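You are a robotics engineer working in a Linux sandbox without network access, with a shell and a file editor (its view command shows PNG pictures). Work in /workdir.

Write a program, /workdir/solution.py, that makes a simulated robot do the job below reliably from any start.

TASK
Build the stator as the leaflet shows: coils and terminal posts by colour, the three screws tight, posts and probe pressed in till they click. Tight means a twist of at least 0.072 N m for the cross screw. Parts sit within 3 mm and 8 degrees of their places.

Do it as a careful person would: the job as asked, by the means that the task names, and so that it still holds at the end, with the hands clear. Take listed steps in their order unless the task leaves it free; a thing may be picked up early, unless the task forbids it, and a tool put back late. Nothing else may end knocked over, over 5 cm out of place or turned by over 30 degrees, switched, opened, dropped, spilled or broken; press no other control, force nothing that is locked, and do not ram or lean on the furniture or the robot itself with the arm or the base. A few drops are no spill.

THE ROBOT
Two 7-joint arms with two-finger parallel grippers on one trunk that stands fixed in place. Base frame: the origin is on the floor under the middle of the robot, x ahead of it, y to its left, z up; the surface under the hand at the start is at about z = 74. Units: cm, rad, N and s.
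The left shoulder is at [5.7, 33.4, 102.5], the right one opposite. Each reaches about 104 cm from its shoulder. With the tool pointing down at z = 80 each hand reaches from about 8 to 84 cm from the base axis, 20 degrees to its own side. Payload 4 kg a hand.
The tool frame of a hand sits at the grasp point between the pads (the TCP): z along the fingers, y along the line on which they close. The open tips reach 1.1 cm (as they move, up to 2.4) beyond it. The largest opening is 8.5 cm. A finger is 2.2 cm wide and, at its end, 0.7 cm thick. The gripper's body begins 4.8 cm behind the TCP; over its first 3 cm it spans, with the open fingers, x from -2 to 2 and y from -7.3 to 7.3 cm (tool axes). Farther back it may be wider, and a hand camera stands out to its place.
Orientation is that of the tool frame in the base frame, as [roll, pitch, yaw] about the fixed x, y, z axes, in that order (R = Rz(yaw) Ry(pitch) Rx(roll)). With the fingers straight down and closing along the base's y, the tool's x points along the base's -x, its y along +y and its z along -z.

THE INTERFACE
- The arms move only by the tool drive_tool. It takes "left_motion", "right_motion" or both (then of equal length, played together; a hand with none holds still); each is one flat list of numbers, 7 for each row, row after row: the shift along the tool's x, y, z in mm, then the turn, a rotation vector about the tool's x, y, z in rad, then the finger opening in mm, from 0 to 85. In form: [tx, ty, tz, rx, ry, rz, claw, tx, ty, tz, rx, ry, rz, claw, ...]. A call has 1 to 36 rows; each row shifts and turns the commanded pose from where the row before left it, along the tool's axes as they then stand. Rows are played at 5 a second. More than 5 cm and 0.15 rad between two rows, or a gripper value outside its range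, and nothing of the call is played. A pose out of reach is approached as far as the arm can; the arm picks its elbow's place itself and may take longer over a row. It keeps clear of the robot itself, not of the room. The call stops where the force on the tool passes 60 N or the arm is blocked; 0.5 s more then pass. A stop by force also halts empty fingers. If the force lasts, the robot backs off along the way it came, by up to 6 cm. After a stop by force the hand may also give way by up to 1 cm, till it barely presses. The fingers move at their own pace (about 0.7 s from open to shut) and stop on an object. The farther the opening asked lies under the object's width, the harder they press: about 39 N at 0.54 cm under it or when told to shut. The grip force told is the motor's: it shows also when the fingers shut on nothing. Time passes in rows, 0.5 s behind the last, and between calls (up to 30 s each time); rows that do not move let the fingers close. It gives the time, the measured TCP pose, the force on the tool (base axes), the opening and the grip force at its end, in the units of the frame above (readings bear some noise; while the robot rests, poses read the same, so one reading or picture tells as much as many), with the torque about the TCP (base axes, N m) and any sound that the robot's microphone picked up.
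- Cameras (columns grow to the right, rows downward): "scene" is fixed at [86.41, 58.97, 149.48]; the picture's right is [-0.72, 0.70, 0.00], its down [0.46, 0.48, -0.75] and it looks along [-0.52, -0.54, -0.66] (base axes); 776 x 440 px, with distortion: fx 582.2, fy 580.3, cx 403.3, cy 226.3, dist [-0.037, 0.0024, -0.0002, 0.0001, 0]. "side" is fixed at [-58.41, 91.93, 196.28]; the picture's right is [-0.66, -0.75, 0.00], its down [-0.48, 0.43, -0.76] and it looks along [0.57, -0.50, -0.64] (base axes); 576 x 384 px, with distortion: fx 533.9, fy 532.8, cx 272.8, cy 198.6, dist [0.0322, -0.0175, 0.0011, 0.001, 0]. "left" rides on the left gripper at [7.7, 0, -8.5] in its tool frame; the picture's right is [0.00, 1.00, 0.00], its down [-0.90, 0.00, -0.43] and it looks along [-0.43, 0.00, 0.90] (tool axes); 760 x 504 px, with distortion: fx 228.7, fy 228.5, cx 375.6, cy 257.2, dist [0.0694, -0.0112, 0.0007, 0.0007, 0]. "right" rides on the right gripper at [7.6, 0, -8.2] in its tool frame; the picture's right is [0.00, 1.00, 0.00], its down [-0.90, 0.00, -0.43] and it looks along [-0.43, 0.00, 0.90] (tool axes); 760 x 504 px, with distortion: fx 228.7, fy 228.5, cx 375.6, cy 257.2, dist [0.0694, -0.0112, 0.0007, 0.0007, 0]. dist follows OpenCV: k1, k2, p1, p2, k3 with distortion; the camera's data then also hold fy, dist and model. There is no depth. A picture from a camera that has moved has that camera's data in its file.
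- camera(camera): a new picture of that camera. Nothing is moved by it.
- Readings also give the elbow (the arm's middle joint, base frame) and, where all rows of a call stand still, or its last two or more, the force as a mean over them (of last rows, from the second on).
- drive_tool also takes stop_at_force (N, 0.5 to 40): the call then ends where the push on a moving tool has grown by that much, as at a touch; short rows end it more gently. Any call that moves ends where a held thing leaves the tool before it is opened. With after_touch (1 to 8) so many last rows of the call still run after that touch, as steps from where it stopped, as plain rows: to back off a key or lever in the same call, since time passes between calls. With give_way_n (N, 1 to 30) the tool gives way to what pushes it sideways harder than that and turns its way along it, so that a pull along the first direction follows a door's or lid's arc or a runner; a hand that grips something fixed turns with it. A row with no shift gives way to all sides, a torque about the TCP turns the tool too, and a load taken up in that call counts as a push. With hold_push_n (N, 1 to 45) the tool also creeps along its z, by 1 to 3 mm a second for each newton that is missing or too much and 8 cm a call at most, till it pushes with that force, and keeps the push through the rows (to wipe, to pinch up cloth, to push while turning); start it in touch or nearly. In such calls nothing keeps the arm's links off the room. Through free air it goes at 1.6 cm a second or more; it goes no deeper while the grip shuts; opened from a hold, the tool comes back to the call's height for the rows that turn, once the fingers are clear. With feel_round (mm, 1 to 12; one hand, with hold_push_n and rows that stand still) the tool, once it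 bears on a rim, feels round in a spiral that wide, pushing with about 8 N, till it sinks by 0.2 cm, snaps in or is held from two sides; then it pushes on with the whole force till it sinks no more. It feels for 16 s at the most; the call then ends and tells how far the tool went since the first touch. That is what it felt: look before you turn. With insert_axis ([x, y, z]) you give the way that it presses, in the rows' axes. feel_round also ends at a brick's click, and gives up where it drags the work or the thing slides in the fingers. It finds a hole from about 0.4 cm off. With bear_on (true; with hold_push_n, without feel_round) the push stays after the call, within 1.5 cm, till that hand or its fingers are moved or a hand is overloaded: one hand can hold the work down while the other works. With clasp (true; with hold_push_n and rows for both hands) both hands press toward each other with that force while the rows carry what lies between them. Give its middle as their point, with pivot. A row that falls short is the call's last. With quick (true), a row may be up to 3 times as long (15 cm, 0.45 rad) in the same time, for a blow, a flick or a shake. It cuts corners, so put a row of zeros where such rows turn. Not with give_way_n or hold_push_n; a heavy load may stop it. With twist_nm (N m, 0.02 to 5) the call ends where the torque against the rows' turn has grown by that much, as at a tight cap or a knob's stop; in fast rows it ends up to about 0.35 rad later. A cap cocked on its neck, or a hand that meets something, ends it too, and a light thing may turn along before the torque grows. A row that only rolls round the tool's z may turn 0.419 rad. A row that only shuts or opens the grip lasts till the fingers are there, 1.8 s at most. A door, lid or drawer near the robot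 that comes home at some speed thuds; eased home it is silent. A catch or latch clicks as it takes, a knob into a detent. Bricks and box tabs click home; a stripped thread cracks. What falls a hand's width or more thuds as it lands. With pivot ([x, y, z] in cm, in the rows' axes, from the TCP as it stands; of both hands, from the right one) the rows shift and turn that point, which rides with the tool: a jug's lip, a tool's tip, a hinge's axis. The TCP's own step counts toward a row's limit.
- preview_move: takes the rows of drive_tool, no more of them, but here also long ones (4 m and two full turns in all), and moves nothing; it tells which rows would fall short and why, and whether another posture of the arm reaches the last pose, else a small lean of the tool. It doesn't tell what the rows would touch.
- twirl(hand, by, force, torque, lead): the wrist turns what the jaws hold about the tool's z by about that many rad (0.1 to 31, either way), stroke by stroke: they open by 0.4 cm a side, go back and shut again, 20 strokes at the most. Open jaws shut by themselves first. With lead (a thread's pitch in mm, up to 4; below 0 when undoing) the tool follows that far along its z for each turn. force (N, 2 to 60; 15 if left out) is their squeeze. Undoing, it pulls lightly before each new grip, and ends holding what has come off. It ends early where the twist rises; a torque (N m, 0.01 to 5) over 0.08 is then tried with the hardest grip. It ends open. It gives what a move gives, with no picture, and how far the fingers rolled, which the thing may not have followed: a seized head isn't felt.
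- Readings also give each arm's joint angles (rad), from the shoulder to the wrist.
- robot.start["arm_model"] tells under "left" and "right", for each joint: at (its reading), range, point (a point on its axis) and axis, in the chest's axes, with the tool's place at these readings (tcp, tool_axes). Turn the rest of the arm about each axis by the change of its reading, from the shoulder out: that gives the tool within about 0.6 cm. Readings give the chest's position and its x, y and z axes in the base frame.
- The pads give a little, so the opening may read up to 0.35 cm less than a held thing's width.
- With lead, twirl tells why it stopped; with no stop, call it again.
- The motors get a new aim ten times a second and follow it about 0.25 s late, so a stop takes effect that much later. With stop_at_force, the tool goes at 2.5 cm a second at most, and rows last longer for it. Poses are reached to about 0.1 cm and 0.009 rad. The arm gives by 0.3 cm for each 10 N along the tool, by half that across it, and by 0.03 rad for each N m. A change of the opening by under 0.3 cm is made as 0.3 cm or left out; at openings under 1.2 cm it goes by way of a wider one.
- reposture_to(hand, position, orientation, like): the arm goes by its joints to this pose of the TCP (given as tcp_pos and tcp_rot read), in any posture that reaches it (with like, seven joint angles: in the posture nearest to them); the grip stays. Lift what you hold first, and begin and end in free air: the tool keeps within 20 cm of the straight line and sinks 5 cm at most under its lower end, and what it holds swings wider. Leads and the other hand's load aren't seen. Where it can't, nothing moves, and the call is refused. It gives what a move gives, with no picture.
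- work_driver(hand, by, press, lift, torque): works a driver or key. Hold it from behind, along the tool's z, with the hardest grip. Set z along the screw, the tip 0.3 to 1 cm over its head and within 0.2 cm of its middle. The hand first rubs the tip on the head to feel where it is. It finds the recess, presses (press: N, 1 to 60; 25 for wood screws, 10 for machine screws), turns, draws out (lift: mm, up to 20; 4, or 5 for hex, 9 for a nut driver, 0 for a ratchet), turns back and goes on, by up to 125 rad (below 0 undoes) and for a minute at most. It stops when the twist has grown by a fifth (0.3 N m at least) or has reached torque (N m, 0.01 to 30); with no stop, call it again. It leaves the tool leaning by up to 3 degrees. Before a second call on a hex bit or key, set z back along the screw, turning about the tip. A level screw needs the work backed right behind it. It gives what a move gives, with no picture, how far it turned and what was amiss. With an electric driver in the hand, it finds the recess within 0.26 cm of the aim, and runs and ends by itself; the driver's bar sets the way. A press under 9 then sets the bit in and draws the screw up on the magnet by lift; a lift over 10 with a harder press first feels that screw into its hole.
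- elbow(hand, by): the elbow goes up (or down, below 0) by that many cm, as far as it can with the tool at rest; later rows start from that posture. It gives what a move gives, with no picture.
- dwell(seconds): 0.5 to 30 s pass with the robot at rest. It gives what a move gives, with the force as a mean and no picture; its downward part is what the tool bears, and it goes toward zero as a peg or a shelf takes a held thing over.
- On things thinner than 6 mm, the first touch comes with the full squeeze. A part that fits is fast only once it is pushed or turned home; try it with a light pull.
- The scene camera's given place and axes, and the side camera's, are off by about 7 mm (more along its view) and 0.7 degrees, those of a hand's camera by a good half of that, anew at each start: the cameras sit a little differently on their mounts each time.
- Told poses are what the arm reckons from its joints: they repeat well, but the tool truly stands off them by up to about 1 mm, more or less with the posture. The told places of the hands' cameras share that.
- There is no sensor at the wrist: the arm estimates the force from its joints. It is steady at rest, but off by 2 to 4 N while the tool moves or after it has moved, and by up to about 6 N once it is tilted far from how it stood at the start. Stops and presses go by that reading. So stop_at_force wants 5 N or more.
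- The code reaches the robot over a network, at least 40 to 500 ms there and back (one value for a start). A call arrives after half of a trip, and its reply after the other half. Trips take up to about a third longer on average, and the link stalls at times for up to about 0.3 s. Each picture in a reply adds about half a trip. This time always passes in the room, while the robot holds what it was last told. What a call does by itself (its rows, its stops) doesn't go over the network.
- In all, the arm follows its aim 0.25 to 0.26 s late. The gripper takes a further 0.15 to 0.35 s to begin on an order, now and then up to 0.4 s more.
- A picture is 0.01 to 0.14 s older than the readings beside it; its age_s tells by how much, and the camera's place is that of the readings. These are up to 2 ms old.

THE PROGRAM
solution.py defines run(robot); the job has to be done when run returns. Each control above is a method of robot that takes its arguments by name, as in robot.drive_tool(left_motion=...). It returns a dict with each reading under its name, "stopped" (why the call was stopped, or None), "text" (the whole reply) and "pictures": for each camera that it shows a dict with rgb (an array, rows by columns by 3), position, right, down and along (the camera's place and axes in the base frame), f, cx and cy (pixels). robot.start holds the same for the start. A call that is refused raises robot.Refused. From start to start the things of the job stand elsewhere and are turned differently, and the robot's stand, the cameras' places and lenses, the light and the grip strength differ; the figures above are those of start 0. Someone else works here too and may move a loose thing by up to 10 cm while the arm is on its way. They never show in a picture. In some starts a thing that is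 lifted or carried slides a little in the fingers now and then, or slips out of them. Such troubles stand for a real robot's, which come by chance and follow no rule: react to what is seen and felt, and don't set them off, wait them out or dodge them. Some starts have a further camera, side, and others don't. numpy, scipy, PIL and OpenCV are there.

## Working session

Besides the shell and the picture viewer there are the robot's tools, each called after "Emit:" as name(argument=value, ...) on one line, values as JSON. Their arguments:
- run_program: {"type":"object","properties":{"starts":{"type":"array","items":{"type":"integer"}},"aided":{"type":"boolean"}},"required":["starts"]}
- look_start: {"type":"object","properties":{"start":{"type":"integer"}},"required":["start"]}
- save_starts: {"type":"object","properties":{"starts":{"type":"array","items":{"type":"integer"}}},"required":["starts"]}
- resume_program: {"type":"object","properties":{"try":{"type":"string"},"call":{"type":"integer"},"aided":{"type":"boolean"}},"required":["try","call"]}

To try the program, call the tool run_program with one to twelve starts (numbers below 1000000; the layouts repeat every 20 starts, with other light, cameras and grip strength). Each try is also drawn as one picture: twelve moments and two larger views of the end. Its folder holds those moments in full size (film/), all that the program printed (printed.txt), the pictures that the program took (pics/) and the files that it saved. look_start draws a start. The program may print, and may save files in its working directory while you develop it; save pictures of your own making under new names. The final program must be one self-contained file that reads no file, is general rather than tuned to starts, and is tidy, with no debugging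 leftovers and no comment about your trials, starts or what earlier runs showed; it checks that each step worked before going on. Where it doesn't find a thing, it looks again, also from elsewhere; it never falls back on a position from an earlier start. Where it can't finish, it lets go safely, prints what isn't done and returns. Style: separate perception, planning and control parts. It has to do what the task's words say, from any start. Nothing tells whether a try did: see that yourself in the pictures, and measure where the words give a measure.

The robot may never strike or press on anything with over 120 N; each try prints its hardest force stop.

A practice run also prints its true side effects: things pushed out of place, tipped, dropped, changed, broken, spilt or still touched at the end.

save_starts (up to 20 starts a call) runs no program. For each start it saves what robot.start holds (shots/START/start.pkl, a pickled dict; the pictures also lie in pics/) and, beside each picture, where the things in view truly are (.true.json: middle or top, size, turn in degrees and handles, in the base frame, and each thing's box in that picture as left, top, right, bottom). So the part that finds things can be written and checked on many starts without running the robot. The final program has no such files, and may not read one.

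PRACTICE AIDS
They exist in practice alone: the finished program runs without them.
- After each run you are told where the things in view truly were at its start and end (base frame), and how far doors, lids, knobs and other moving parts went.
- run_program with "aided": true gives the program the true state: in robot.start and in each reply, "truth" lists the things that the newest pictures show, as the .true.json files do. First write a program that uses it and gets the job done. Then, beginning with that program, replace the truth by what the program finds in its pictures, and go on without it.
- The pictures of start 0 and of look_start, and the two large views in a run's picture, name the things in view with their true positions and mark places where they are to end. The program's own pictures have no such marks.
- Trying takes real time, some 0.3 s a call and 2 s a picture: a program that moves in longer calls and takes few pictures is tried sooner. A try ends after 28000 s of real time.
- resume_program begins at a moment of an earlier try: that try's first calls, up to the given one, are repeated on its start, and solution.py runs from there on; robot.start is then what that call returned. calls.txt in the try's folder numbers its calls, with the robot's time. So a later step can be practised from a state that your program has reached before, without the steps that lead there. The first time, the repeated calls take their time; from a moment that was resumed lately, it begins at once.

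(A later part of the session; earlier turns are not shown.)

```bash
cd /workdir && cat src/44_handler.py
```

```text
class Handler:
    """Takes things up, passes them from hand to hand and sets them down."""

    def __init__(self, lookout):
        self.lookout, self.mover, self.rig, self.scene = lookout, lookout.mover, lookout.rig, lookout.scene
        self.homes, self.meeting = {}, None

    def plan_transfer(self, things, goals, into=None):
        """The best way to bring one of some things to one of some goals, by either arm, or None."""
        plans = []
        for arm, thing in itertools.product(self.rig.arms, things):
            picks = plan_picks(arm, self.mover.planner(arm, thing), thing, any_grasps(thing, arm.kinematics.shoulder))
            plans.append(plan_placing(picks[:12], self.mover.planner(arm, into or thing), goals))
        return self.mover.handiest(plans)

    def spare_poses(self, thing, by_head):
        """Poses for a thing on free bench, where both arms reach well and have room."""
        spots = self.scene.free_spots(thing.kind.pattern.size + 2)
        reach = np.max([distance(spots, arm.kinematics.shoulder) for arm in self.rig.arms], 0)
        room = room_from(self.scene.solids(), spots + 4 * UP)
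        costs = 3 * ramp(np.abs(reach - 52), 6, 30) + ramp(room, 14, 3) + 0.01 * distance(spots, thing.middle)
        return [upright(*spot, yaw) @ resting(thing.kind, by_head) for spot in spots[np.argsort(costs)[:12:3]]
                for yaw in np.arange(6) * np.pi / 3]

    def pick(self, plan):
        """Takes a thing up. Gives False, with the hand empty, if it isn't as it was planned to be."""
        arm, thing, grasp = plan.arm, plan.thing, plan.grasp
        planned = thing.pose @ grasp.tool
        arm.grip(grasp.opening)
        self.mover.send(arm, raised(planned, HOVER), plan.first)
        if not self.lookout.confirm(arm.look(), thing):
            note("NOT THERE", thing.kind.name, thing.middle)
            return False
        tool = thing.pose @ grasp.tool
        length, angle = apart(planned, tool)
        note("pick", thing.kind.name, arm.name, thing.middle, round(thing.score, 2), np.round([length, angle, grasp.width, grasp.cost], 2))
        if length > 2 or angle > 0.3 or not plan_picks(arm, self.mover.planner(arm, thing), thing, [grasp]):
            return False
        self.homes.setdefault(thing.kind, thing.pose)
        self.take(arm, thing, grasp)
        self.scene.things.remove(thing)
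        arm.rise(HOVER)
        return True

    def take(self, arm, thing, grasp):
        """Goes down to a thing from above it and grips it."""
        tool = thing.pose @ grasp.tool
        arm.glide(raised(tool, HOVER - 1))
        if grasp.low:
            height = arm.touch(tool, 0.8, -0.7)
        else:
            if not arm.glide(tool, 1.0, stop_at_force=9)["stopped"]:
                arm.settle(tool)
            height = arm.pose[2, 3] - tool[2, 3]
        gripped = height < 0.35 and arm.close_on(grasp.width)
        note("gripped", gripped, round(height, 2), arm.gap, arm.force)
        if not gripped:
            arm.grip(grasp.opening)
            arm.rise(HOVER - height)
            raise Setback(f"the {thing.kind.name} couldn't be gripped")
        offset = (inverse(raised(tool, height * grasp.low)) @ arm.pose)[:3, 3]
        arm.load = Thing(thing.kind, shift(-offset[0], 0, -offset[2]) @ inverse(grasp.tool))

    @staticmethod
    def let_go(arm, play):
        arm.load = None
        arm.grip(arm.gap + play)

    def put_down(self, arm, poses):
        """Sets the load down on the bench in the best of some poses. Tells whether any is in reach."""
        stance = plan_stance(arm, self.mover.planner(arm), [arm.tool_for(pose) for pose in poses], arm.gap + 1, HOVER)
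        if not np.isfinite(stance.cost):
            return False
        self.mover.go_over(stance, HOVER)
        height = arm.touch(stance.tool, 1.2, -0.6)
        note("put down", round(height, 2), arm.held.middle)
        if height > 0.9:
            arm.rise(HOVER - height)
            raise Setback(f"something is in the way of the {arm.load.kind.name}")
        thing, by_head = Thing(arm.load.kind, stance.tool @ arm.load.pose, views=4), arm.holds_head
        self.let_go(arm, 1.1)
        arm.rise(HOVER)
        if by_head:
            self.lookout.follow(thing)
        else:
            self.scene.things.append(thing)
        return True

    def set_aside(self, arm):
        """Lays the load down on free bench."""
        if arm.load.kind is SCREWDRIVER and arm.holds_head:
            arm = self.pass_back(arm)
        if not self.put_down(arm, self.spare_poses(arm.held, arm.holds_head)):
            raise Setback(f"there is no room for the {arm.load.kind.name}")

    def restage(self, things):
        """Moves one of some things to where both hands can get at it."""
        plan = cheapest(self.plan_transfer([thing], self.spare_poses(thing, thing.kind.peg and thing.stands))
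                        for thing in things)
        if not plan:
            self.lookout.confirm(self.lookout.look_at(things[0].middle, 10), things[0])
            raise Setback(f"no hand can get at the {things[0].kind.name}")
        if self.pick(plan):
            self.set_aside(plan.arm)

    def free_hands(self):
        """Draws the hands up out of whatever they were at, and empties them."""
        for arm in self.rig.arms:
            if arm.pose[2, 2] < -0.5 and arm.pose[2, 3] < 103:
                arm.rise(4)
        for arm in self.rig.arms:
            if arm.load:
                self.set_aside(arm)

    def take_by_head(self, kind, holds):
        """Gets a peg into a hand by one of some (arm, head grasp), and gives that arm.

        A lying peg is stood up by the other hand; one that lies awkwardly is first laid elsewhere.
        """
        if not holds:
            raise Setback(f"no hand reaches the place for the {kind.name}")
        bearable = min(head.cost for _, head in holds) + 3
        for _ in range(8):
            things = self.lookout.find(kind)
            options = [(pick, head) for thing in things for arm, head in holds
                       for pick in self.plan_first_grip(thing, arm, head)[:1]]
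            plan, head = min(options, key=lambda option: option[0].cost, default=(None, None))
            if not plan or plan.cost > bearable:
                self.restage(things)
                bearable = np.inf
            elif self.pick(plan):
                return plan.arm if plan.thing.stands else self.pass_on(plan.arm, head)
        raise Setback(f"the {kind.name} couldn't be picked up")

    def plan_first_grip(self, thing, arm, head):
        """The picks by which a peg can come into a head grasp of an arm."""
        if thing.stands:
            return plan_picks(arm, self.mover.planner(arm, thing), thing, spun(head))
        grasps = [replace(grasp, cost=grasp.cost + head.cost)
                  for grasp in waist_grasps(thing, arm.other.kinematics.shoulder)]
        return plan_picks(arm.other, self.mover.planner(arm.other, thing), thing, grasps)

    def meeting_spots(self):
        """Places in the air, each with its risk."""
        spots = np.array([(x, y, self.scene.bench + z) for x in (36, 44, 51, 58) for y in (-22, -11, 0, 11, 22)
                          for z in (11, 16, 21)])
        return np.c_[spots, self.scene.risk(spots)]

    def pass_on(self, giver, head):
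        """Stands a peg up and lets the other hand take it by the head. Gives that arm."""
        taker, kind = giver.other, giver.load.kind
        waist = Grasp(inverse(giver.load.pose), giver.gap, giver.gap + 1.4)
        meeting = self.meeting = plan_meeting(giver, self.mover.planner(giver), taker, self.mover.planner(taker),
                                              kind, waist, head, self.meeting_spots())
        if not meeting:
            raise Setback("the hands find no place to meet")
        self.mover.go_over(meeting.level, 0)
        taker.grip(head.opening)
        self.mover.travel(taker, raised(meeting.above.tool, HOVER), meeting.above.posture)
        self.hand_over(giver, taker, head, giver.held.pose @ inverse(meeting.pose) @ meeting.above.tool)
        return taker

    def pass_back(self, giver):
        """Undoes the last handover. Gives the arm that then holds the peg by its waist."""
        taker, meeting = giver.other, self.meeting
        self.mover.send(giver, giver.tool_for(meeting.pose), meeting.above.posture)
        giver.settle(giver.tool_for(meeting.pose))
        taker.grip(meeting.waist.opening)
        waiting = meeting.level.tool @ shift(z=-BACK_OFF)
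        self.mover.travel(taker, waiting, taker.kinematics.solve(waiting, meeting.level.posture)[0][0])
        self.hand_over(giver, taker, meeting.waist, meeting.level.tool)
        return taker

    def hand_over(self, giver, taker, grasp, tool):
        """The taker, which waits short of a tool pose, goes there and takes the giver's load by a grasp."""
        waiting = taker.pose
        taker.glide(tool @ shift(z=-BACK_OFF), 1.5)
        met = taker.glide(tool, 0.6, stop_at_force=7)["stopped"]
        if not met:
            taker.settle(tool)
        pose = inverse(taker.pose) @ giver.held.pose
        if met or not taker.close_on(grasp.width):
            note("HANDOVER FAILED", met, taker.gap)
            taker.grip(grasp.opening)
            taker.glide(waiting, 1.5)
            raise Setback("the handover failed")
        note("taker gap", taker.gap, taker.force, giver.force)
        pose[1, 3] = 0
        back_off = HOVER if giver.holds_head else BACK_OFF
        taker.load = Thing(giver.load.kind, pose)
        self.let_go(giver, 1.2)
        giver.glide(giver.pose @ shift(z=-back_off), 1.5)
```

```bash
cd /workdir && cat src/30_planning.py src/32_tasks.py
```

```text
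# ======================================================================================
# Planning: what the arms can reach, what is in their way, and how to get there
# ======================================================================================

class Kinematics:
    """One arm's model. All methods work on many postures at once."""

    def __init__(self, model, chest):
        self.zero = np.array(model["at"])
        self.low, self.high = np.array(model["range"]).T + np.array([[0.1], [-0.1]])
        self.low[[3, 5]] = 0.22, 0.15
        self.points = apply(chest, model["point"])
        self.axes = unit(np.array(model["axis"]) @ chest[:3, :3].T)
        tool_axes = Rotation.from_matrix(np.array(model["tool_axes"]).T).as_matrix()
        self.tool = chest @ frame(tool_axes, model["tcp"])
        self.shoulder = self.points[1]
        self.column = np.array([[*(self.shoulder - depth * UP), 5.5] for depth in (0, 8, 16, 24)])

    def forward(self, joints):
        """The joints' places and axes, and the tool's pose."""
        angles = np.atleast_2d(joints) - self.zero
        moved = np.tile(np.eye(4), (len(angles), 1, 1))
        points, axes = [], []
        for angle, point, axis in zip(angles.T, self.points, self.axes):
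            points.append(moved[:, :3, :3] @ point + moved[:, :3, 3])
            axes.append(moved[:, :3, :3] @ axis)
            cross = np.cross(np.eye(3), axis)
            link = np.tile(np.eye(4), (len(angles), 1, 1))
            link[:, :3, :3] += (np.sin(angle)[:, None, None] * cross
                                + (1 - np.cos(angle))[:, None, None] * (cross @ cross))
            link[:, :3, 3] = point - link[:, :3, :3] @ point
            moved = moved @ link
        return np.stack(points, 1), np.stack(axes, 1), moved @ self.tool

    def solve(self, poses, seeds, rounds=30):
        """Postures near the seeds that reach the poses, and which of them do."""
        joints = np.clip(np.atleast_2d(seeds), self.low, self.high)
        poses = np.broadcast_to(poses, (len(joints), 4, 4))
        for count in range(rounds + 1):
            points, axes, tools = self.forward(joints)
            twist = Rotation.from_matrix(poses[:, :3, :3] @ tools[:, :3, :3].transpose(0, 2, 1))
            error = np.c_[(poses[:, :3, 3] - tools[:, :3, 3]) / 30, twist.as_rotvec()]
            if count == rounds:
                return joints, np.linalg.norm(error, axis=1) < 0.002
            columns = np.concatenate([np.cross(axes, tools[:, None, :3, 3] - points) / 30, axes], 2)
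            jacobian = columns.transpose(0, 2, 1)
            damping = 1e-4 + 0.05 * (error ** 2).sum(1)
            pseudo = columns @ np.linalg.inv(jacobian @ columns + damping[:, None, None] * np.eye(6))
            ease = -0.3 * self.strain(joints)[1] * (count < rounds - 8)
            change = ease + (pseudo @ (error - (jacobian @ ease[..., None])[..., 0])[..., None])[..., 0]
            change /= np.maximum(1, np.abs(change).max(1, keepdims=True) / 0.5)
            joints = np.clip(joints + change, self.low, self.high)

    def carry(self, places, seeds):
        """Postures that bring the tool to places with the wrist left as in the seeds, and which do."""
        joints, moving = np.array(seeds), [0, 1, 3]
        for _ in range(12):
            points, axes, tools = self.forward(joints)
            error = places - tools[:, :3, 3]
            columns = np.cross(axes, tools[:, None, :3, 3] - points)[:, moving]
            system = columns @ columns.transpose(0, 2, 1) + 30 * np.eye(3)
            joints[:, moving] += np.clip(np.linalg.solve(system, columns @ error[..., None])[..., 0], -0.3, 0.3)
            joints = np.clip(joints, self.low, self.high)
        return joints, np.linalg.norm(error, axis=1) < 4

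    def strain(self, joints):
        """How far the elbow is swung out and joints crowd their limits; also the gradient."""
        over = np.maximum(joints - self.high + 0.35, 0) - np.maximum(self.low + 0.35 - joints, 0)
        swing = joints * [0, 0, 1, 0, 0, 0, 0]
        return (2 * over ** 2 + 0.25 * swing ** 2).sum(-1), 4 * over + 0.5 * swing

    def seeds(self, pose):
        """Elbow-up postures that face the pose, with the wrist turned various ways."""
        wrist = apply(pose, [0, 0, -31]) - self.points[0]
        heading = np.clip(np.arctan2(wrist[1], wrist[0]) * np.sign(self.axes[0, 2]), -2, 2)
        rolls = (0,) if pose[2, 2] < -0.8 else (-1.7, 1.7)
        return np.array([[heading, 0.7, 0, 1.5, roll, 1.1, spin] for roll in rolls for spin in (-2, 0, 2)])

    def links(self, joints):
        """Balls (x, y, z, radius) along the upper arm and forearm."""
        points = self.forward(joints)[0]
        centres = np.stack([points[:, a] + t * (points[:, b] - points[:, a])
                            for a, b in ((1, 3), (3, 5)) for t in np.linspace(0.2, 1, 5)], 1)
        return np.concatenate([centres, np.full(centres.shape[:2] + (1,), 5.5)], 2)


def hand_balls(gap):
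    """Balls (x, y, z, radius) that cover the hand and wrist, in the tool frame."""
    tip, half, skin = fingertip(gap), gap / 2, PAD_THICKNESS / 2
    finger = [(x, half + skin, tip - z, skin)
              for x in np.linspace(-1, 1, 4) * (PAD_HALF_WIDTH - skin) for z in (skin, 1.0, 1.7, 2.4)]
    finger += [(0, half + 0.8, tip - 3.9, 1.3), (0, half + 1.5, tip - 5.4, 1.7),
               (0, 3.3 + gap / 4, -5.5, 2.0), (0, 4.0 + gap / 7, -8.0, 2.0), (0, 1.6, -7.0, 2.3),
               (7.8, 1.2, -9.0, 2.6)]
    wrist = [(0, 0, z, 4.8) for z in (-12, -16, -20, -25, -30)] + [(6, 0, -17, 3.5), (4.5, 0, -10.5, 2.4)]
    return np.r_[finger, np.array(finger) * [1, -1, 1, 1], wrist]


def place_balls(poses, balls):
    poses = np.reshape(poses, (-1, 4, 4))
    centres = balls[:, :3] @ poses[:, :3, :3].transpose(0, 2, 1) + poses[:, None, :3, 3]
    return np.concatenate([centres, np.broadcast_to(balls[:, 3:], centres.shape[:2] + (1,))], 2)


class Surroundings:
    """What an arm has to keep clear of: the bench, convex solids and the other arm's balls."""

    def __init__(self, bench, solids, balls):
        self.bench, self.solids, self.balls = bench, solids, balls

    def with_balls(self, balls):
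        return Surroundings(self.bench, self.solids, np.r_[self.balls, balls])

    def clearance(self, balls):
        """The least room that each set of balls has."""
        centres, radii = balls[..., :3], balls[..., 3]
        room = room_from(self.solids, centres)
        if len(self.balls):
            squares = ((centres ** 2).sum(-1)[..., None] - 2 * centres @ self.balls[:, :3].T
                       + (self.balls[:, :3] ** 2).sum(-1))
            room = np.minimum(room, (np.sqrt(np.maximum(squares, 0)) - self.balls[:, 3]).min(-1))
        above = centres[..., 2] - self.bench + np.where(radii < 0.5, 1.0, 0.0)
        return (np.minimum(room, above) - radii).min(-1)


class Planner:
    """Finds postures and routes for one arm, as it stands, in given surroundings."""

    def __init__(self, kinematics, joints, surroundings):
        self.kinematics, self.joints, self.surroundings = kinematics, joints, surroundings

    def hand_room(self, poses, gap):
        return self.surroundings.clearance(place_balls(poses, hand_balls(gap)))

    def arm_is_clear(self, joints):
        return (self.surroundings.clearance(self.kinematics.links(joints)) > 2) & (np.abs(joints[:, 2]) < 1.6)

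    def postures(self, poses):
        """The easiest posture for each pose and its cost, which is infinite out of reach."""
        arm = self.kinematics
        best, costs = np.tile(self.joints, (len(poses), 1)), np.full(len(poses), np.inf)
        near = [k for k, pose in enumerate(poses)
                if np.linalg.norm(apply(pose, [0, 0, -31]) - arm.shoulder) < 73.6]
        if not near:
            return best, costs
        seeds = [np.r_[arm.seeds(poses[k]), [self.joints]] for k in near]
        owners = np.repeat(near, [len(group) for group in seeds])
        joints, reached = arm.solve(np.array(poses)[owners], np.concatenate(seeds))
        reached &= self.arm_is_clear(joints)
        cost = arm.strain(joints)[0] + 0.04 * np.abs(joints - self.joints).sum(1)
        for owner, posture, value in zip(owners[reached], joints[reached], cost[reached]):
            if value < costs[owner]:
                best[owner], costs[owner] = posture, value
        return best, costs

    def stroke_costs(self, strokes):
        """Postures and costs for strokes: lists of poses, passed in line from the first on."""
        if not len(strokes):
            return np.zeros((0, 7)), np.zeros(0)
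        strokes = np.array(strokes)
        postures, costs = self.postures(strokes[:, 0])
        alive = np.flatnonzero(np.isfinite(costs))
        joints = postures[alive]
        for poses in strokes[alive, 1:].transpose(1, 0, 2, 3) if len(alive) else ():
            joints, reached = self.kinematics.solve(poses, joints, 14)
            costs[alive] += np.where(reached & self.arm_is_clear(joints), self.kinematics.strain(joints)[0], np.inf)
        return postures, costs

    def descents(self, tools, gaps, height):
        """Postures at a height above tool poses, and what it costs to go down from there."""
        room = np.array([self.hand_room(tool, gap)[0] for tool, gap in zip(tools, gaps)])
        postures, costs = np.tile(self.joints, (len(tools), 1)), np.full(len(tools), np.inf)
        free = np.flatnonzero(room > 0.03)
        postures[free], costs[free] = self.stroke_costs([[raised(tools[k], height), tools[k]] for k in free])
        return postures, costs + 0.8 * ramp(room, 1.2, 0)

    def way_is_clear(self, joints, tools, balls, margin):
        """Whether a way keeps its margin, or at least as much room as there is at its ends."""
        room = self.surroundings.clearance(np.concatenate(
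            [place_balls(tools, balls), self.kinematics.links(joints)], 1))
        gone = [np.linalg.norm(tools[:, :3, 3] - end[:3, 3], axis=1) for end in tools[[0, -1]]]
        wanted = np.minimum(room[0] + 0.2 * gone[0], room[-1] + 0.2 * gone[1]) - 0.2
        return bool((room >= np.minimum(margin, wanted)).all())

    def hop_is_clear(self, first, last, balls, margin):
        """Whether the arm may go by its joints from one posture to another."""
        count = int(8 + 12 * np.abs(last - first).max())
        joints = np.linspace(first, last, count)
        tools = self.kinematics.forward(joints)[2]
        path = tools[:, :3, 3]
        return (np.linalg.norm(path - np.linspace(path[0], path[-1], count), axis=1).max() < 16
                and path[:, 2].min() > path[[0, -1], 2].min() - 3.5
                and self.way_is_clear(joints, tools, balls, margin))

    def line_is_clear(self, first, last, balls, margin):
        """Whether the tool may go straight from one pose to another."""
        length, angle = apart(first, last)
        tools, joints = [first] + between(first, last, int(max(length / 2.5, angle / 0.15)) + 1), [self.joints]
        for tool in tools[1:]:
            posture, reached = self.kinematics.solve(tool, joints[-1], 8)
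            if not reached[0]:
                return False
            joints.append(posture[0])
        return self.way_is_clear(np.array(joints), np.array(tools), balls, margin)

    def waypoints(self, goal, balls, margin):
        """Free postures between the present one and the goal, higher up or to the side."""
        arm = self.kinematics
        ends = arm.forward([self.joints, goal])[2][:, :3, 3]
        outward = np.array([0, np.sign(arm.shoulder[1]), 0])
        places, seeds = [], []
        for t in np.linspace(0, 1, 7):
            place = ends[0] + t * (ends[1] - ends[0])
            back = unit((arm.shoulder - place) * [1, 1, 0])
            for lift, draw, side in ((6, 0, 0), (13, 0, 0), (8, 8, 0), (10, 0, 16), (22, 0, 0), (22, 14, 0),
                                     (22, -12, 0)):
                places.append(place + lift * UP + draw * back + side * outward)
                seeds.append(self.joints + t * (goal - self.joints))
        stops, reached = arm.carry(np.array(places), seeds)
        stops = stops[reached & (stops[:, 5] > 0.65)]
        return stops[self.surroundings.clearance(place_balls(arm.forward(stops)[2], balls)) > margin]

    def route(self, goal, balls, barred, margin, risk=None):
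        """Postures that lead to the goal posture by clear hops, or None. It may shun risky places."""
        nodes = np.r_[[self.joints, goal], self.waypoints(goal, balls, margin)]
        tolls = 2 * risk(self.kinematics.forward(nodes)[2][:, :3, 3]) if risk else np.zeros(len(nodes))
        queue, done = [(0.0, (0,))], set()
        while queue:
            cost, path = heapq.heappop(queue)
            node = path[-1]
            if node in done:
                continue
            if len(path) > 1:
                hop = nodes[path[-2]], nodes[node]
                if any(np.allclose(hop, bar, atol=0.1) for bar in barred):
                    continue
                if not self.hop_is_clear(*hop, balls, margin):
                    continue
            if node == 1:
                return nodes[list(path[1:])]
            done.add(node)
            for other in set(range(1, len(nodes))) - done:
                heapq.heappush(queue, (cost + hop_time(nodes[node], nodes[other]) + tolls[other], path + (other,)))
        return None


def hop_time(first, last):
    return 1.1 + 2.8 * np.abs(last - first).max()


HOVER, BACK_OFF = 8.0, 5.0
# How far a hand may lean, and by how much that is turned aside from the way to its shoulder.
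LEANS = rad([(0, 0), (7, 0), (13, 0), (20, 0), (27, 0), (10, 75), (10, -75), (20, 75), (20, -75)])


@dataclass
class Grasp:
    """The tool's pose in a part's frame once shut on it, the part's width there, and the opening before.

    A low grasp has its fingertips so near the bench that they first feel for it.
    """
    tool: np.ndarray
    width: float
    opening: float
    cost: float = 0.0
    low: bool = False


def radial_grasps(angle, inner, outer, tips, leans=(0,)):
    """Grasps from above across a curved part, between two radii."""
    width = outer - inner
    return [Grasp(turn(z=angle) @ upright(inner + width / 2, 0, tips, yaw) @ turn(y=lean) @ frame(DOWN)
                  @ shift(z=-fingertip(width)), width, width + 1.1, 8 * abs(lean))
            for yaw in (-np.pi / 2, np.pi / 2) for lean in leans]


COIL_GRASPS = radial_grasps(0, COIL_OUTER - COIL_WIDTH, COIL_OUTER, COIL_GRIP, rad([0, -9, 9]))
RING_GRASPS = [grasp for angle in rad([0, 68, 112, 180, 235, 305])
               for grasp in radial_grasps(angle, np.sqrt(RING_INNER ** 2 - PAD_HALF_WIDTH ** 2), RING_OUTER, 0.15)]


def low_grasps(thing, place, yaw, held, width, opening, shoulder, leans):
    """Grasps of a lying peg with the fingertips down at the bench; the hand leans for more reach or room.

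    Place and yaw are the pads' on the bench, from the peg's tip. The pads must reach past the held heights on it.
    """
    ground = thing.pose @ inverse(thing.kind.rest)
    centre = apply(ground, [place[0] - thing.kind.peg.length / 2, place[1], 0])
    held = apply(thing.pose, np.outer(held, UP))
    corners = [(x * PAD_HALF_WIDTH, y * (opening / 2 + PAD_THICKNESS), fingertip(width))
               for x in (-1, 1) for y in (-1, 1)]
    grasps = []
    for flip, (lean, aside) in itertools.product((0, np.pi), leans):
        tool = upright(*centre, yaw_of(ground) + yaw + flip) @ frame(DOWN) @ shift(z=-fingertip(width))
        tool = leaned(tool, centre + thing.kind.peg.radius * UP, apply(about(centre, turn(z=aside)), shoulder), lean)
        tool = raised(tool, centre[2] + 0.08 - apply(tool, corners)[:, 2].min())
        depth = fingertip(width) - apply(inverse(tool), held)[:, 2].max()
        if depth > 0.15:
            grasps.append(Grasp(inverse(thing.pose) @ tool, width, opening, 4 * lean + ramp(depth, 0.4, 0), True))
    return grasps


def cross_grasps(thing, station, play, shoulder, leans):
    """Grasps across a lying peg, with the pads' middle at a height on it."""
    peg = thing.kind.peg
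    low, high, radius, _ = max((section for section in peg.sections
                                if section[0] < station + 0.8 and section[1] > station - 0.8), key=lambda s: s[2])
    if peg.width(station - PAD_HALF_WIDTH - 0.1, station + PAD_HALF_WIDTH + 0.1) > 2 * radius + 0.2:
        return []
    held = np.clip(station + 0.7 * (peg is SCREW), low, high)
    return low_grasps(thing, (station, 0), 0, [held], 2 * radius, 2 * radius + play, shoulder, leans)


def waist_grasps(thing, shoulder):
    """Grasps of a lying peg that leave its head free for the other hand."""
    peg = thing.kind.peg
    return cross_grasps(thing, peg.waist, 1.1, shoulder, LEANS[:1] if peg is SCREW else LEANS[:2])


def head_grasp(peg, lean):
    """The grasp from beyond a peg's head. A leaning hand holds it nearer the pads' lower corner."""
    width = peg.width(peg.neck, peg.neck + PAD_LENGTH)
    tool = shift(z=peg.neck) @ turn(y=lean) @ frame(DOWN) @ shift(np.clip(2 * lean, -0.5, 0.5), 0, -fingertip(width))
    return Grasp(tool, width, width + 1.3, 8 * abs(lean))


def spun(grasp, count=12):
    """A grasp of a peg, from all sides."""
    return [replace(grasp, tool=turn(z=yaw) @ grasp.tool) for yaw in np.arange(count) * 2 * np.pi / count]


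def any_grasps(thing, shoulder):
    """All the ways to take a thing up as it lies or stands."""
    peg = thing.kind.peg
    if not peg:
        return RING_GRASPS if thing.kind is RING else COIL_GRASPS
    if thing.stands:
        return [grasp for lean in rad([0, -10, 10, -20, 20]) for grasp in spun(head_grasp(peg, lean))]
    if peg is DRIVER:
        return cross_grasps(thing, peg.waist, 1.1, shoulder, LEANS)
    grasps = [grasp for station in np.arange(-0.3, peg.length + 0.5, 0.45)
              for grasp in cross_grasps(thing, station, 0.8, shoulder, LEANS)]
    for side in (0, -0.4, 0.4, -0.75, 0.75):
        grasps += [replace(grasp, cost=grasp.cost + 0.5 + abs(side)) for grasp in low_grasps(
            thing, (peg.length / 2, side), np.pi / 2, [0, peg.length], peg.length, peg.length + 0.8, shoulder, LEANS)]
    return grasps


def resting(kind, by_head):
    """How a thing is best left on the bench, with its middle over the origin and the bench at height zero.

    A peg that is held by its head is left aslant on its tip, to lie down.
    """
    pose = shift(z=0.1) @ turn(y=0.3) if by_head else kind.rest
    return shift(*apply(pose, kind.middle) * [-1, -1, 0]) @ pose


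@dataclass
class Transfer:
    """A way for an arm to take a thing up, with the posture above it; then perhaps a goal and its posture."""
    cost: float
    arm: object
    thing: Thing
    grasp: Grasp
    first: np.ndarray
    goal: int = None
    last: np.ndarray = None


def plan_picks(arm, planner, thing, grasps):
    """The ways for an arm to take a thing up, best first."""
    postures, costs = planner.descents([thing.pose @ grasp.tool for grasp in grasps],
                                       [grasp.opening for grasp in grasps], HOVER)
    return sorted((Transfer(cost + grasp.cost, arm, thing, grasp, posture)
                   for grasp, posture, cost in zip(grasps, postures, costs) if np.isfinite(cost)),
                  key=lambda pick: pick.cost)


def plan_placing(picks, planner, goals):
    """The best of the picks that can be brought to one of some goals, or None."""
    pairs = list(itertools.product(picks, range(len(goals))))
    postures, costs = planner.descents([goals[k] @ pick.grasp.tool for pick, k in pairs],
                                       [pick.grasp.width + 0.5 for pick, _ in pairs], HOVER)
    return cheapest(replace(pick, cost=pick.cost + cost + 0.04 * np.abs(posture - pick.first).sum(), goal=k,
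                            last=posture) for (pick, k), posture, cost in zip(pairs, postures, costs))


def cheapest(plans):
    return min((plan for plan in plans if plan and np.isfinite(plan.cost)), key=lambda plan: plan.cost, default=None)


@dataclass
class Stance:
    """A pose of the tool, and the posture in which the arm comes to it or above it."""
    cost: float
    arm: object
    tool: np.ndarray
    posture: np.ndarray


def plan_stance(arm, planner, tools, gap, height, costs=0.0):
    """The best of some poses for the tool to come down to from a height."""
    postures, more = planner.descents(tools, [gap] * len(tools), height)
    best = np.argmin(more + costs)
    return Stance((more + costs)[best], arm, tools[best], postures[best])


def plan_poke(arm, planner, point, tip, gap, height):
    """The best way to bring a tip, given in the tool frame, down on a point, leaning as little as can be."""
    for lean in rad(np.arange(0, 17, 2)):
        tools = [leaned(upright(*point, yaw) @ frame(DOWN) @ shift(*-tip), point, planner.kinematics.shoulder, lean)
                 for yaw in np.arange(12) * np.pi / 6]
        stance = plan_stance(arm, planner, tools, gap, height, 30 * lean)
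        if np.isfinite(stance.cost):
            break
    return stance


def viewpoints(arm, planner, target, depth):
    """For each of twelve yaws, the best stance to look down on a point from."""
    leans = np.array([0, 0.25, 0.5])
    poses = [leaned(upright(*target, yaw) @ frame(DOWN) @ shift(-4, 0, -depth), target, planner.kinematics.shoulder,
                    lean) for yaw in np.arange(12) * np.pi / 6 for lean in leans]
    postures, costs = planner.postures(poses)
    costs = np.where(planner.hand_room(poses, 4.0) > 2.5, costs, np.inf).reshape(12, -1) + 2 * leans
    return [Stance(costs.flat[k], arm, poses[k], postures[k]) for k in np.arange(12) * len(leans) + costs.argmin(1)]


def views_all_round(stances, roll):
    """Up to three of twelve viewpoints whose yaws differ widely, in the order of least turning from a roll."""
    triples = [[stance for stance in (stances[(first + k * apart_by) % 12] for k in range(3))
                if np.isfinite(stance.cost)] for first in range(12) for apart_by in (3, 4)]

    def cost(triple):
        rolls = [stance.posture[6] for stance in triple]
        return sum(stance.cost - 3 for stance in triple) + 0.05 * (max(rolls, default=0) - min(rolls, default=0))

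    return sorted(min(triples, key=cost), key=lambda stance: -stance.posture[6] * np.sign(roll))


@dataclass
class Meeting:
    """Where a peg stands upright between a level hand at its waist and a hand at its head."""
    pose: np.ndarray
    waist: Grasp
    level: Stance
    head: Grasp
    above: Stance


def plan_meeting(giver, level, taker, above, kind, waist, head, spots):
    """Plans a handover over one of some (x, y, z, cost), given both arms with their planners and grasps."""
    facing = turn(z=-np.arctan2(waist.tool[1, 2], waist.tool[0, 2]))
    height = (facing @ waist.tool)[2, 3]
    poses = np.array([upright(x, y, z - height, heading) for x, y, z, _ in spots
                      for heading in np.arange(16) * np.pi / 8])
    tools, extra = poses @ facing @ waist.tool, np.repeat(np.array(spots)[:, 3], 16)
    inward = -tools[:, 1, 2] * np.sign(level.kinematics.shoulder[1])
    roomy = np.flatnonzero((inward > 0.6) & (level.hand_room(tools, waist.opening) > 2.5)
                           & (level.surroundings.clearance(place_balls(poses, kind.balls)) > 2.5))
    postures, costs = level.stroke_costs([[tools[k], tools[k] @ shift(z=-BACK_OFF)] for k in roomy])
    costs += extra[roomy] + 0.6 * ramp(postures[:, 5], 0.9, 0.3)
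    for index in np.argsort(costs)[:np.isfinite(costs).sum()][:24]:
        pose, stance = poses[roomy[index]], Stance(costs[index], giver, tools[roomy[index]], postures[index])
        balls = np.r_[level.kinematics.links(stance.posture)[0] + [0, 0, 0, 4],
                      place_balls(stance.tool, hand_balls(waist.width))[0]]
        beside = Planner(above.kinematics, above.joints, above.surroundings.with_balls(balls))
        heads = [pose @ turn(z=side * np.pi / 2) @ head.tool for side in (-1, 1)]
        other = plan_stance(taker, beside, heads, head.opening, HOVER)
        if np.isfinite(other.cost):
            return Meeting(pose @ facing, waist, stance, head, other)
    return None
```

```bash
cd /workdir && cat src/40_control.py src/42_lookout.py
```

```text
# ======================================================================================
# Control: the arms' moves
# ======================================================================================

class Rig:
    """The robot's two arms, kept up to date with every reply."""

    def __init__(self, robot):
        self.robot, self.clicks = robot, 0
        chest = frame(np.array(robot.start["chest axes"]).T, robot.start["chest position"])
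        self.left, self.right = (Arm(self, name, Kinematics(robot.start["arm_model"][name], chest))
                                 for name in ("left", "right"))
        self.arms = (self.left, self.right)
        for arm in self.arms:
            arm.note(robot.start)
            arm.claw = min(arm.gap, WIDEST)

    def call(self, control, **arguments):
        """Uses a control, counts the clicks that are heard, and notices a load that is gone."""
        try:
            reply = getattr(self.robot, control)(**arguments)
        except self.robot.Refused as refusal:
            raise Refusal(str(refusal)) from refusal
        self.clicks += bool(re.search(r"heard:.*(snap|click)", reply["text"]))
        for arm in self.arms:
            arm.note(reply)
        for arm in self.arms:
            slipped = f"({arm.name} hand): the held thing left" in (reply["stopped"] or "")
            if arm.load and (slipped or arm.gap < arm.claw + 0.2):
                thing, arm.load = arm.held, None
                raise Lost(thing)
        return reply


class Arm:
    def __init__(self, rig, name, kinematics):
        self.rig, self.name, self.kinematics, self.mount = rig, name, kinematics, Mount()
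        self.pose = self.joints = self.force = self.gap = self.claw = None
        self.load = None

    @property
    def other(self):
        return self.rig.right if self is self.rig.left else self.rig.left

    def note(self, reply):
        def reading(key):
            return np.array(reply[f"{self.name}_{key}"], float)

        if f"{self.name}_tcp_pos" in reply:
            self.pose = frame(Rotation.from_euler("xyz", reading("tcp_rot")).as_matrix(), reading("tcp_pos"))
            self.joints, self.force = reading("joint angles"), reading("ft_force")
            self.gap = float(reading("finger_gap"))

    @property
    def held(self):
        """The load, whose own pose is kept in the tool frame, in the base frame."""
        return Thing(self.load.kind, self.pose @ self.load.pose)

    @property
    def holds_head(self):
        return self.load.kind.peg is not None and self.load.pose[2, 2] < -0.8

    def tool_for(self, pose):
        """The tool's pose that brings the load to a pose."""
        return pose @ inverse(self.load.pose)

    def cover(self):
        """Balls that cover the hand and its load, in the tool frame."""
        loads = [place_balls(self.load.pose, self.load.kind.balls)[0]] if self.load else []
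        return np.concatenate([hand_balls(self.gap)] + loads)

    def balls(self):
        return np.r_[self.kinematics.column, self.kinematics.links(self.joints)[0],
                     place_balls(self.pose, self.cover())[0]]

    def look(self):
        picture = self.rig.call("camera", camera=self.name)["pictures"][self.name]
        view = View(picture, self.pose, self.gap, self.mount)
        return view.behind(placed(self.other.pose, hand_solids(self.other.gap)))

    def drive(self, poses, claw=None, **options):
        """Passes through poses, a row for each. Gives the last reply."""
        if claw is not None:
            self.claw = float(np.clip(claw, 0, WIDEST))
        rows = [[*(10 * (inverse(a) @ b)[:3, 3]), *rotation_between(a, b), 10 * self.claw]
                for a, b in zip([self.pose] + poses, poses)]
        for first in range(0, len(rows), 36):
            motion = [float(value) for row in rows[first:first + 36] for value in row]
            reply = self.rig.call("drive_tool", **{self.name + "_motion": motion}, **options)
            if reply["stopped"]:
                break
        return reply

    def glide(self, goal, pace=3.0, claw=None, **options):
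        """Goes in a straight line, by at most pace in a row."""
        length, angle = apart(self.pose, goal)
        return self.drive(between(self.pose, goal, int(max(length / pace, angle / 0.12)) + 1), claw, **options)

    def settle(self, goal, tolerance=0.06):
        """Takes out what is left between the tool's pose and a goal in free air."""
        for _ in range(2):
            length, angle = apart(self.pose, goal)
            if length < tolerance and angle < 0.012:
                break
            self.glide(goal, 1.0)

    def rise(self, height):
        self.glide(raised(self.pose, height), 2.0)

    def touch(self, tool, first, last):
        """Feels its way down between two heights over a tool pose, and gives the height where that ends."""
        if not self.glide(raised(tool, first), 1.0, stop_at_force=9)["stopped"]:
            self.settle(raised(tool, first))
            self.glide(raised(tool, last), 0.15, stop_at_force=6)
        return self.pose[2, 3] - tool[2, 3]

    def push(self, force, rows, **options):
        """Bears straight down with a force."""
        return self.drive([self.pose] * rows, hold_push_n=force, insert_axis=(-self.pose[2, :3]).tolist(), **options)

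    def grip(self, claw):
        """Moves the fingers alone and gives the opening that they come to."""
        self.drive([self.pose] * 2, claw)
        return self.gap

    def close_on(self, width):
        """Grips hard, and tells whether what the fingers found is as wide as expected."""
        return abs(self.grip(width - 0.8) - width) < 0.13 + 0.08 * width

    def hop(self, joints, goal):
        """Goes by the joints to a planned posture, whose tool pose is the goal."""
        with warnings.catch_warnings():
            warnings.simplefilter("ignore")
            angles = Rotation.from_matrix(goal[:3, :3]).as_euler("xyz")
        return self.rig.call("reposture_to", hand=self.name, position=goal[:3, 3].tolist(),
                             orientation=angles.tolist(), like=joints.tolist())


class Mover:
    """Takes the arms about the bench without touching anything."""

    def __init__(self, rig, scene):
        self.rig, self.scene = rig, scene

    def planner(self, arm, without=None, alone=True):
        """Alone, it plans as if the other arm had made way."""
        balls = arm.other.kinematics.column if alone else arm.other.balls()
        solids = self.scene.solids(without) + self.scene.unseen()
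        return Planner(arm.kinematics, arm.joints, Surroundings(self.scene.bench, solids, balls))

    @staticmethod
    def berth(arm):
        return shift(34, 47 * np.sign(arm.kinematics.shoulder[1]), 105) @ frame(DOWN)

    def is_parked(self, arm):
        return np.linalg.norm((arm.pose - self.berth(arm))[:3, 3]) < 6

    def handiest(self, plans):
        """The best of some plans, or None; it takes time to change arms."""
        return cheapest(replace(plan, cost=plan.cost + 0.3 * (not self.is_parked(plan.arm.other)))
                        for plan in plans if plan)

    def park(self, arm):
        pose = self.berth(arm)
        if not self.is_parked(arm):
            poses = [pose @ turn(z=yaw) for yaw in np.arange(8) * np.pi / 4]
            postures, costs = self.planner(arm).postures(poses)
            self.travel(arm, poses[np.argmin(costs)], postures[np.argmin(costs)])

    def send(self, arm, pose, posture=None):
        """Travels once the other arm has made way."""
        self.park(arm.other)
        self.travel(arm, pose, posture)

    def go_over(self, stance, height):
        if stance is None or not np.isfinite(stance.cost):
            raise Setback("a place is out of reach")
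        self.send(stance.arm, raised(stance.tool, height), stance.posture)

    def travel(self, arm, pose, posture=None):
        """Goes to a pose, straight where that is near and clear, else by the joints."""
        barred = []
        for _ in range(8):
            planner = self.planner(arm, alone=False)
            if posture is None:
                postures, costs = planner.postures([pose])
                if not np.isfinite(costs[0]):
                    break
                posture = postures[0]
            near = apart(arm.pose, pose)[0] < 12 and np.abs(posture - arm.joints).max() < 0.5
            for margin in (2.5, 1.0, 0.0):
                route = planner.route(posture, arm.cover(), barred, margin, arm.load and self.scene.risk)
                if (near or route is None) and planner.line_is_clear(arm.pose, pose, arm.cover(), 0.6 * margin):
                    return self.unhindered(arm.glide(pose))
                if route is not None:
                    break
            else:
                break
            try:
                for joints, goal in zip(route, [*arm.kinematics.forward(route)[2][:-1], pose]):
                    hop = arm.joints, joints
                    self.unhindered(arm.hop(joints, goal))
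                return None
            except Refusal:
                barred.append(hop)
        raise Setback(f"the {arm.name} arm finds no way")

    @staticmethod
    def unhindered(reply):
        if reply["stopped"]:
            raise Setback("a move was stopped: " + reply["stopped"])


SURVEY = ((38, 12), (62, 12), (62, 42), (36, 45))


class Lookout:
    """Takes the hands' cameras to where things can be seen."""

    def __init__(self, mover):
        self.mover, self.rig, self.scene = mover, mover.rig, mover.scene
        self.hint, self.visits = None, Counter()

    def survey(self):
        """Looks over the bench with both hands' cameras and calibrates them."""
        views = []
        for arm in self.rig.arms:
            arm.glide(raised(arm.pose, max(105 - arm.pose[2, 3], 0)), claw=2.0)
        for arm, side in zip(self.rig.arms, (1, -1)):
            for x, y in SURVEY:
                self.mover.send(arm, shift(x, side * y, 105) @ frame(DOWN))
                views.append(arm.look())
            calibrate_colours(views[-4:])
            calibrate_by_pads(views[-4::2])
        self.scene.things.clear()
        self.scene.find_leaflet(views)
        self.scene.take_in(views, BIG_TO_SMALL)
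        housing = self.find(HOUSING)[0]
        for arm in self.rig.arms[::-1]:
            stances = viewpoints(arm, self.mover.planner(arm), housing.middle + 4 * UP, 12)
            views = [self.view_from(stance) for stance in views_all_round(stances, arm.joints[6])]
            housing.pose = calibrate_by_housing(views, housing.pose)
            note("calibrated", arm.name, arm.mount.error, housing.pose[:3, 3], np.degrees(yaw_of(housing.pose)), len(views))
        self.scene.bench = housing.pose[2, 3]

    def view_from(self, stance):
        self.mover.go_over(stance, 0)
        return stance.arm.look()

    def look_at(self, target, depth, side=None):
        """A view down on a point, from one of three sides or from the handiest."""
        stances = [stance for arm in self.rig.arms
                   for k, stance in enumerate(viewpoints(arm, self.mover.planner(arm), target, depth))
                   if side in (None, k // 4)]
        return self.view_from(self.mover.handiest(stances))

    def search(self, kind, looks, enough):
        """Looks about the bench, beginning near the hint, until there is enough of a kind."""
        spots = grid(np.arange(26, 90, 14), np.arange(-70, 71, 14), self.scene.bench)
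        spots = spots[self.scene.on_bench(spots, 6) > 0.3]
        hint = spots.mean(0) if self.hint is None else self.hint
        for _ in range(looks):
            if enough():
                return
            spot = min(spots, key=lambda spot: distance(spot, hint) + 45 * self.visits[tuple(spot)])
            self.visits[tuple(spot)] += 1
            try:
                view = self.look_at(spot, 18, sum(self.visits.values()) % 3)
            except Setback:
                continue
            self.scene.take_in([view], [other for other in BIG_TO_SMALL if other is kind or self.scene.misses(other)])
            note("searched", kind.name, spot, [(t.middle, round(t.score, 2)) for t in self.scene.loose(kind)])

    def find(self, kind):
        """The things of a kind that lie about; at least one."""
        self.search(kind, 80, lambda: self.scene.loose(kind))
        if not self.scene.loose(kind):
            raise Missing(f"no {kind.name} is to be seen")
        return self.scene.loose(kind)

    def follow(self, thing):
        """Looks for a thing that has got away."""
        self.hint, self.visits = thing.middle, Counter()
        others = self.scene.loose(thing.kind)[:self.scene.wanted(thing.kind) - 1]
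        self.scene.things = [other for other in self.scene.things if other.kind is not thing.kind] + others
        self.search(thing.kind, 8, lambda: not self.scene.misses(thing.kind))

    def confirm(self, view, thing):
        """Finds a thing again in a close view, or else notes where it was expected."""
        found = self.scene.check(view, thing)
        if not found:
            self.hint = thing.middle
        return found

    def review_housing(self):
        """Looks at the housing from above, once more if it has been moved."""
        for depth in (16, 12):
            if not self.scene.check_housing(self.look_at(self.scene.housing.middle + 4 * UP, depth)):
                break

    def check_load(self, arm):
        """Sees how a coil or the ring sits in the fingers, and gives the view past it."""
        view, kind = arm.look(), arm.load.kind
        found = in_fingers(view, kind, arm.load.pose)
        note("in hand", kind.name, round(found.share, 2), apply(found.pose, kind.middle) - arm.load.middle, rotation_between(arm.load.pose, found.pose) * 57.3)
        if found.share < 0.35:
            raise Setback(f"the {kind.name} sits badly in the fingers")
        arm.load.pose = found.pose
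        note_truth(self.rig, arm.held)
        return view.behind(arm.held.solids)

    def check_housing(self, view):
        old = self.scene.housing.pose
        if self.scene.check_housing(view):
            raise Setback("the housing has been moved")
        note("housing", (self.scene.housing.pose - old)[:3, 3], self.scene.ring and self.scene.ring.pose[:2, 3])

    def check_seat(self, arm, kind, seat):
        """Looks at a part just let go at its seat. Gives None if it lies there, else the pose that it has."""
        for side in (None, 0, 1, 2):
            try:
                view = arm.look() if side is None else self.look_at(self.scene.housing.middle + 5 * UP, 10, side)
            except Setback:
                continue
            self.scene.check_housing(view.behind(placed(self.scene.housing.pose @ seat, kind.solids)))
            pose = self.scene.housing.pose @ seat
            found = in_seat(view, kind, pose)
            off = inverse(pose) @ found.pose
            note("seated", round(found.share, 2), apply(off, kind.middle) - kind.middle, rotation_between(pose, found.pose) * 57.3)
            note_truth(self.rig, Thing(kind, pose))
            if found.share > 0.5:
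                height, tilt = apply(off, kind.middle)[2] - kind.middle[2], angle_between(off[:3, 2], UP)
                slack = 1 if kind is RING else 2
                return None if height < 0.45 * slack and tilt < 0.06 * slack else found.pose
        raise Lost(Thing(kind, self.scene.housing.pose @ seat))
```

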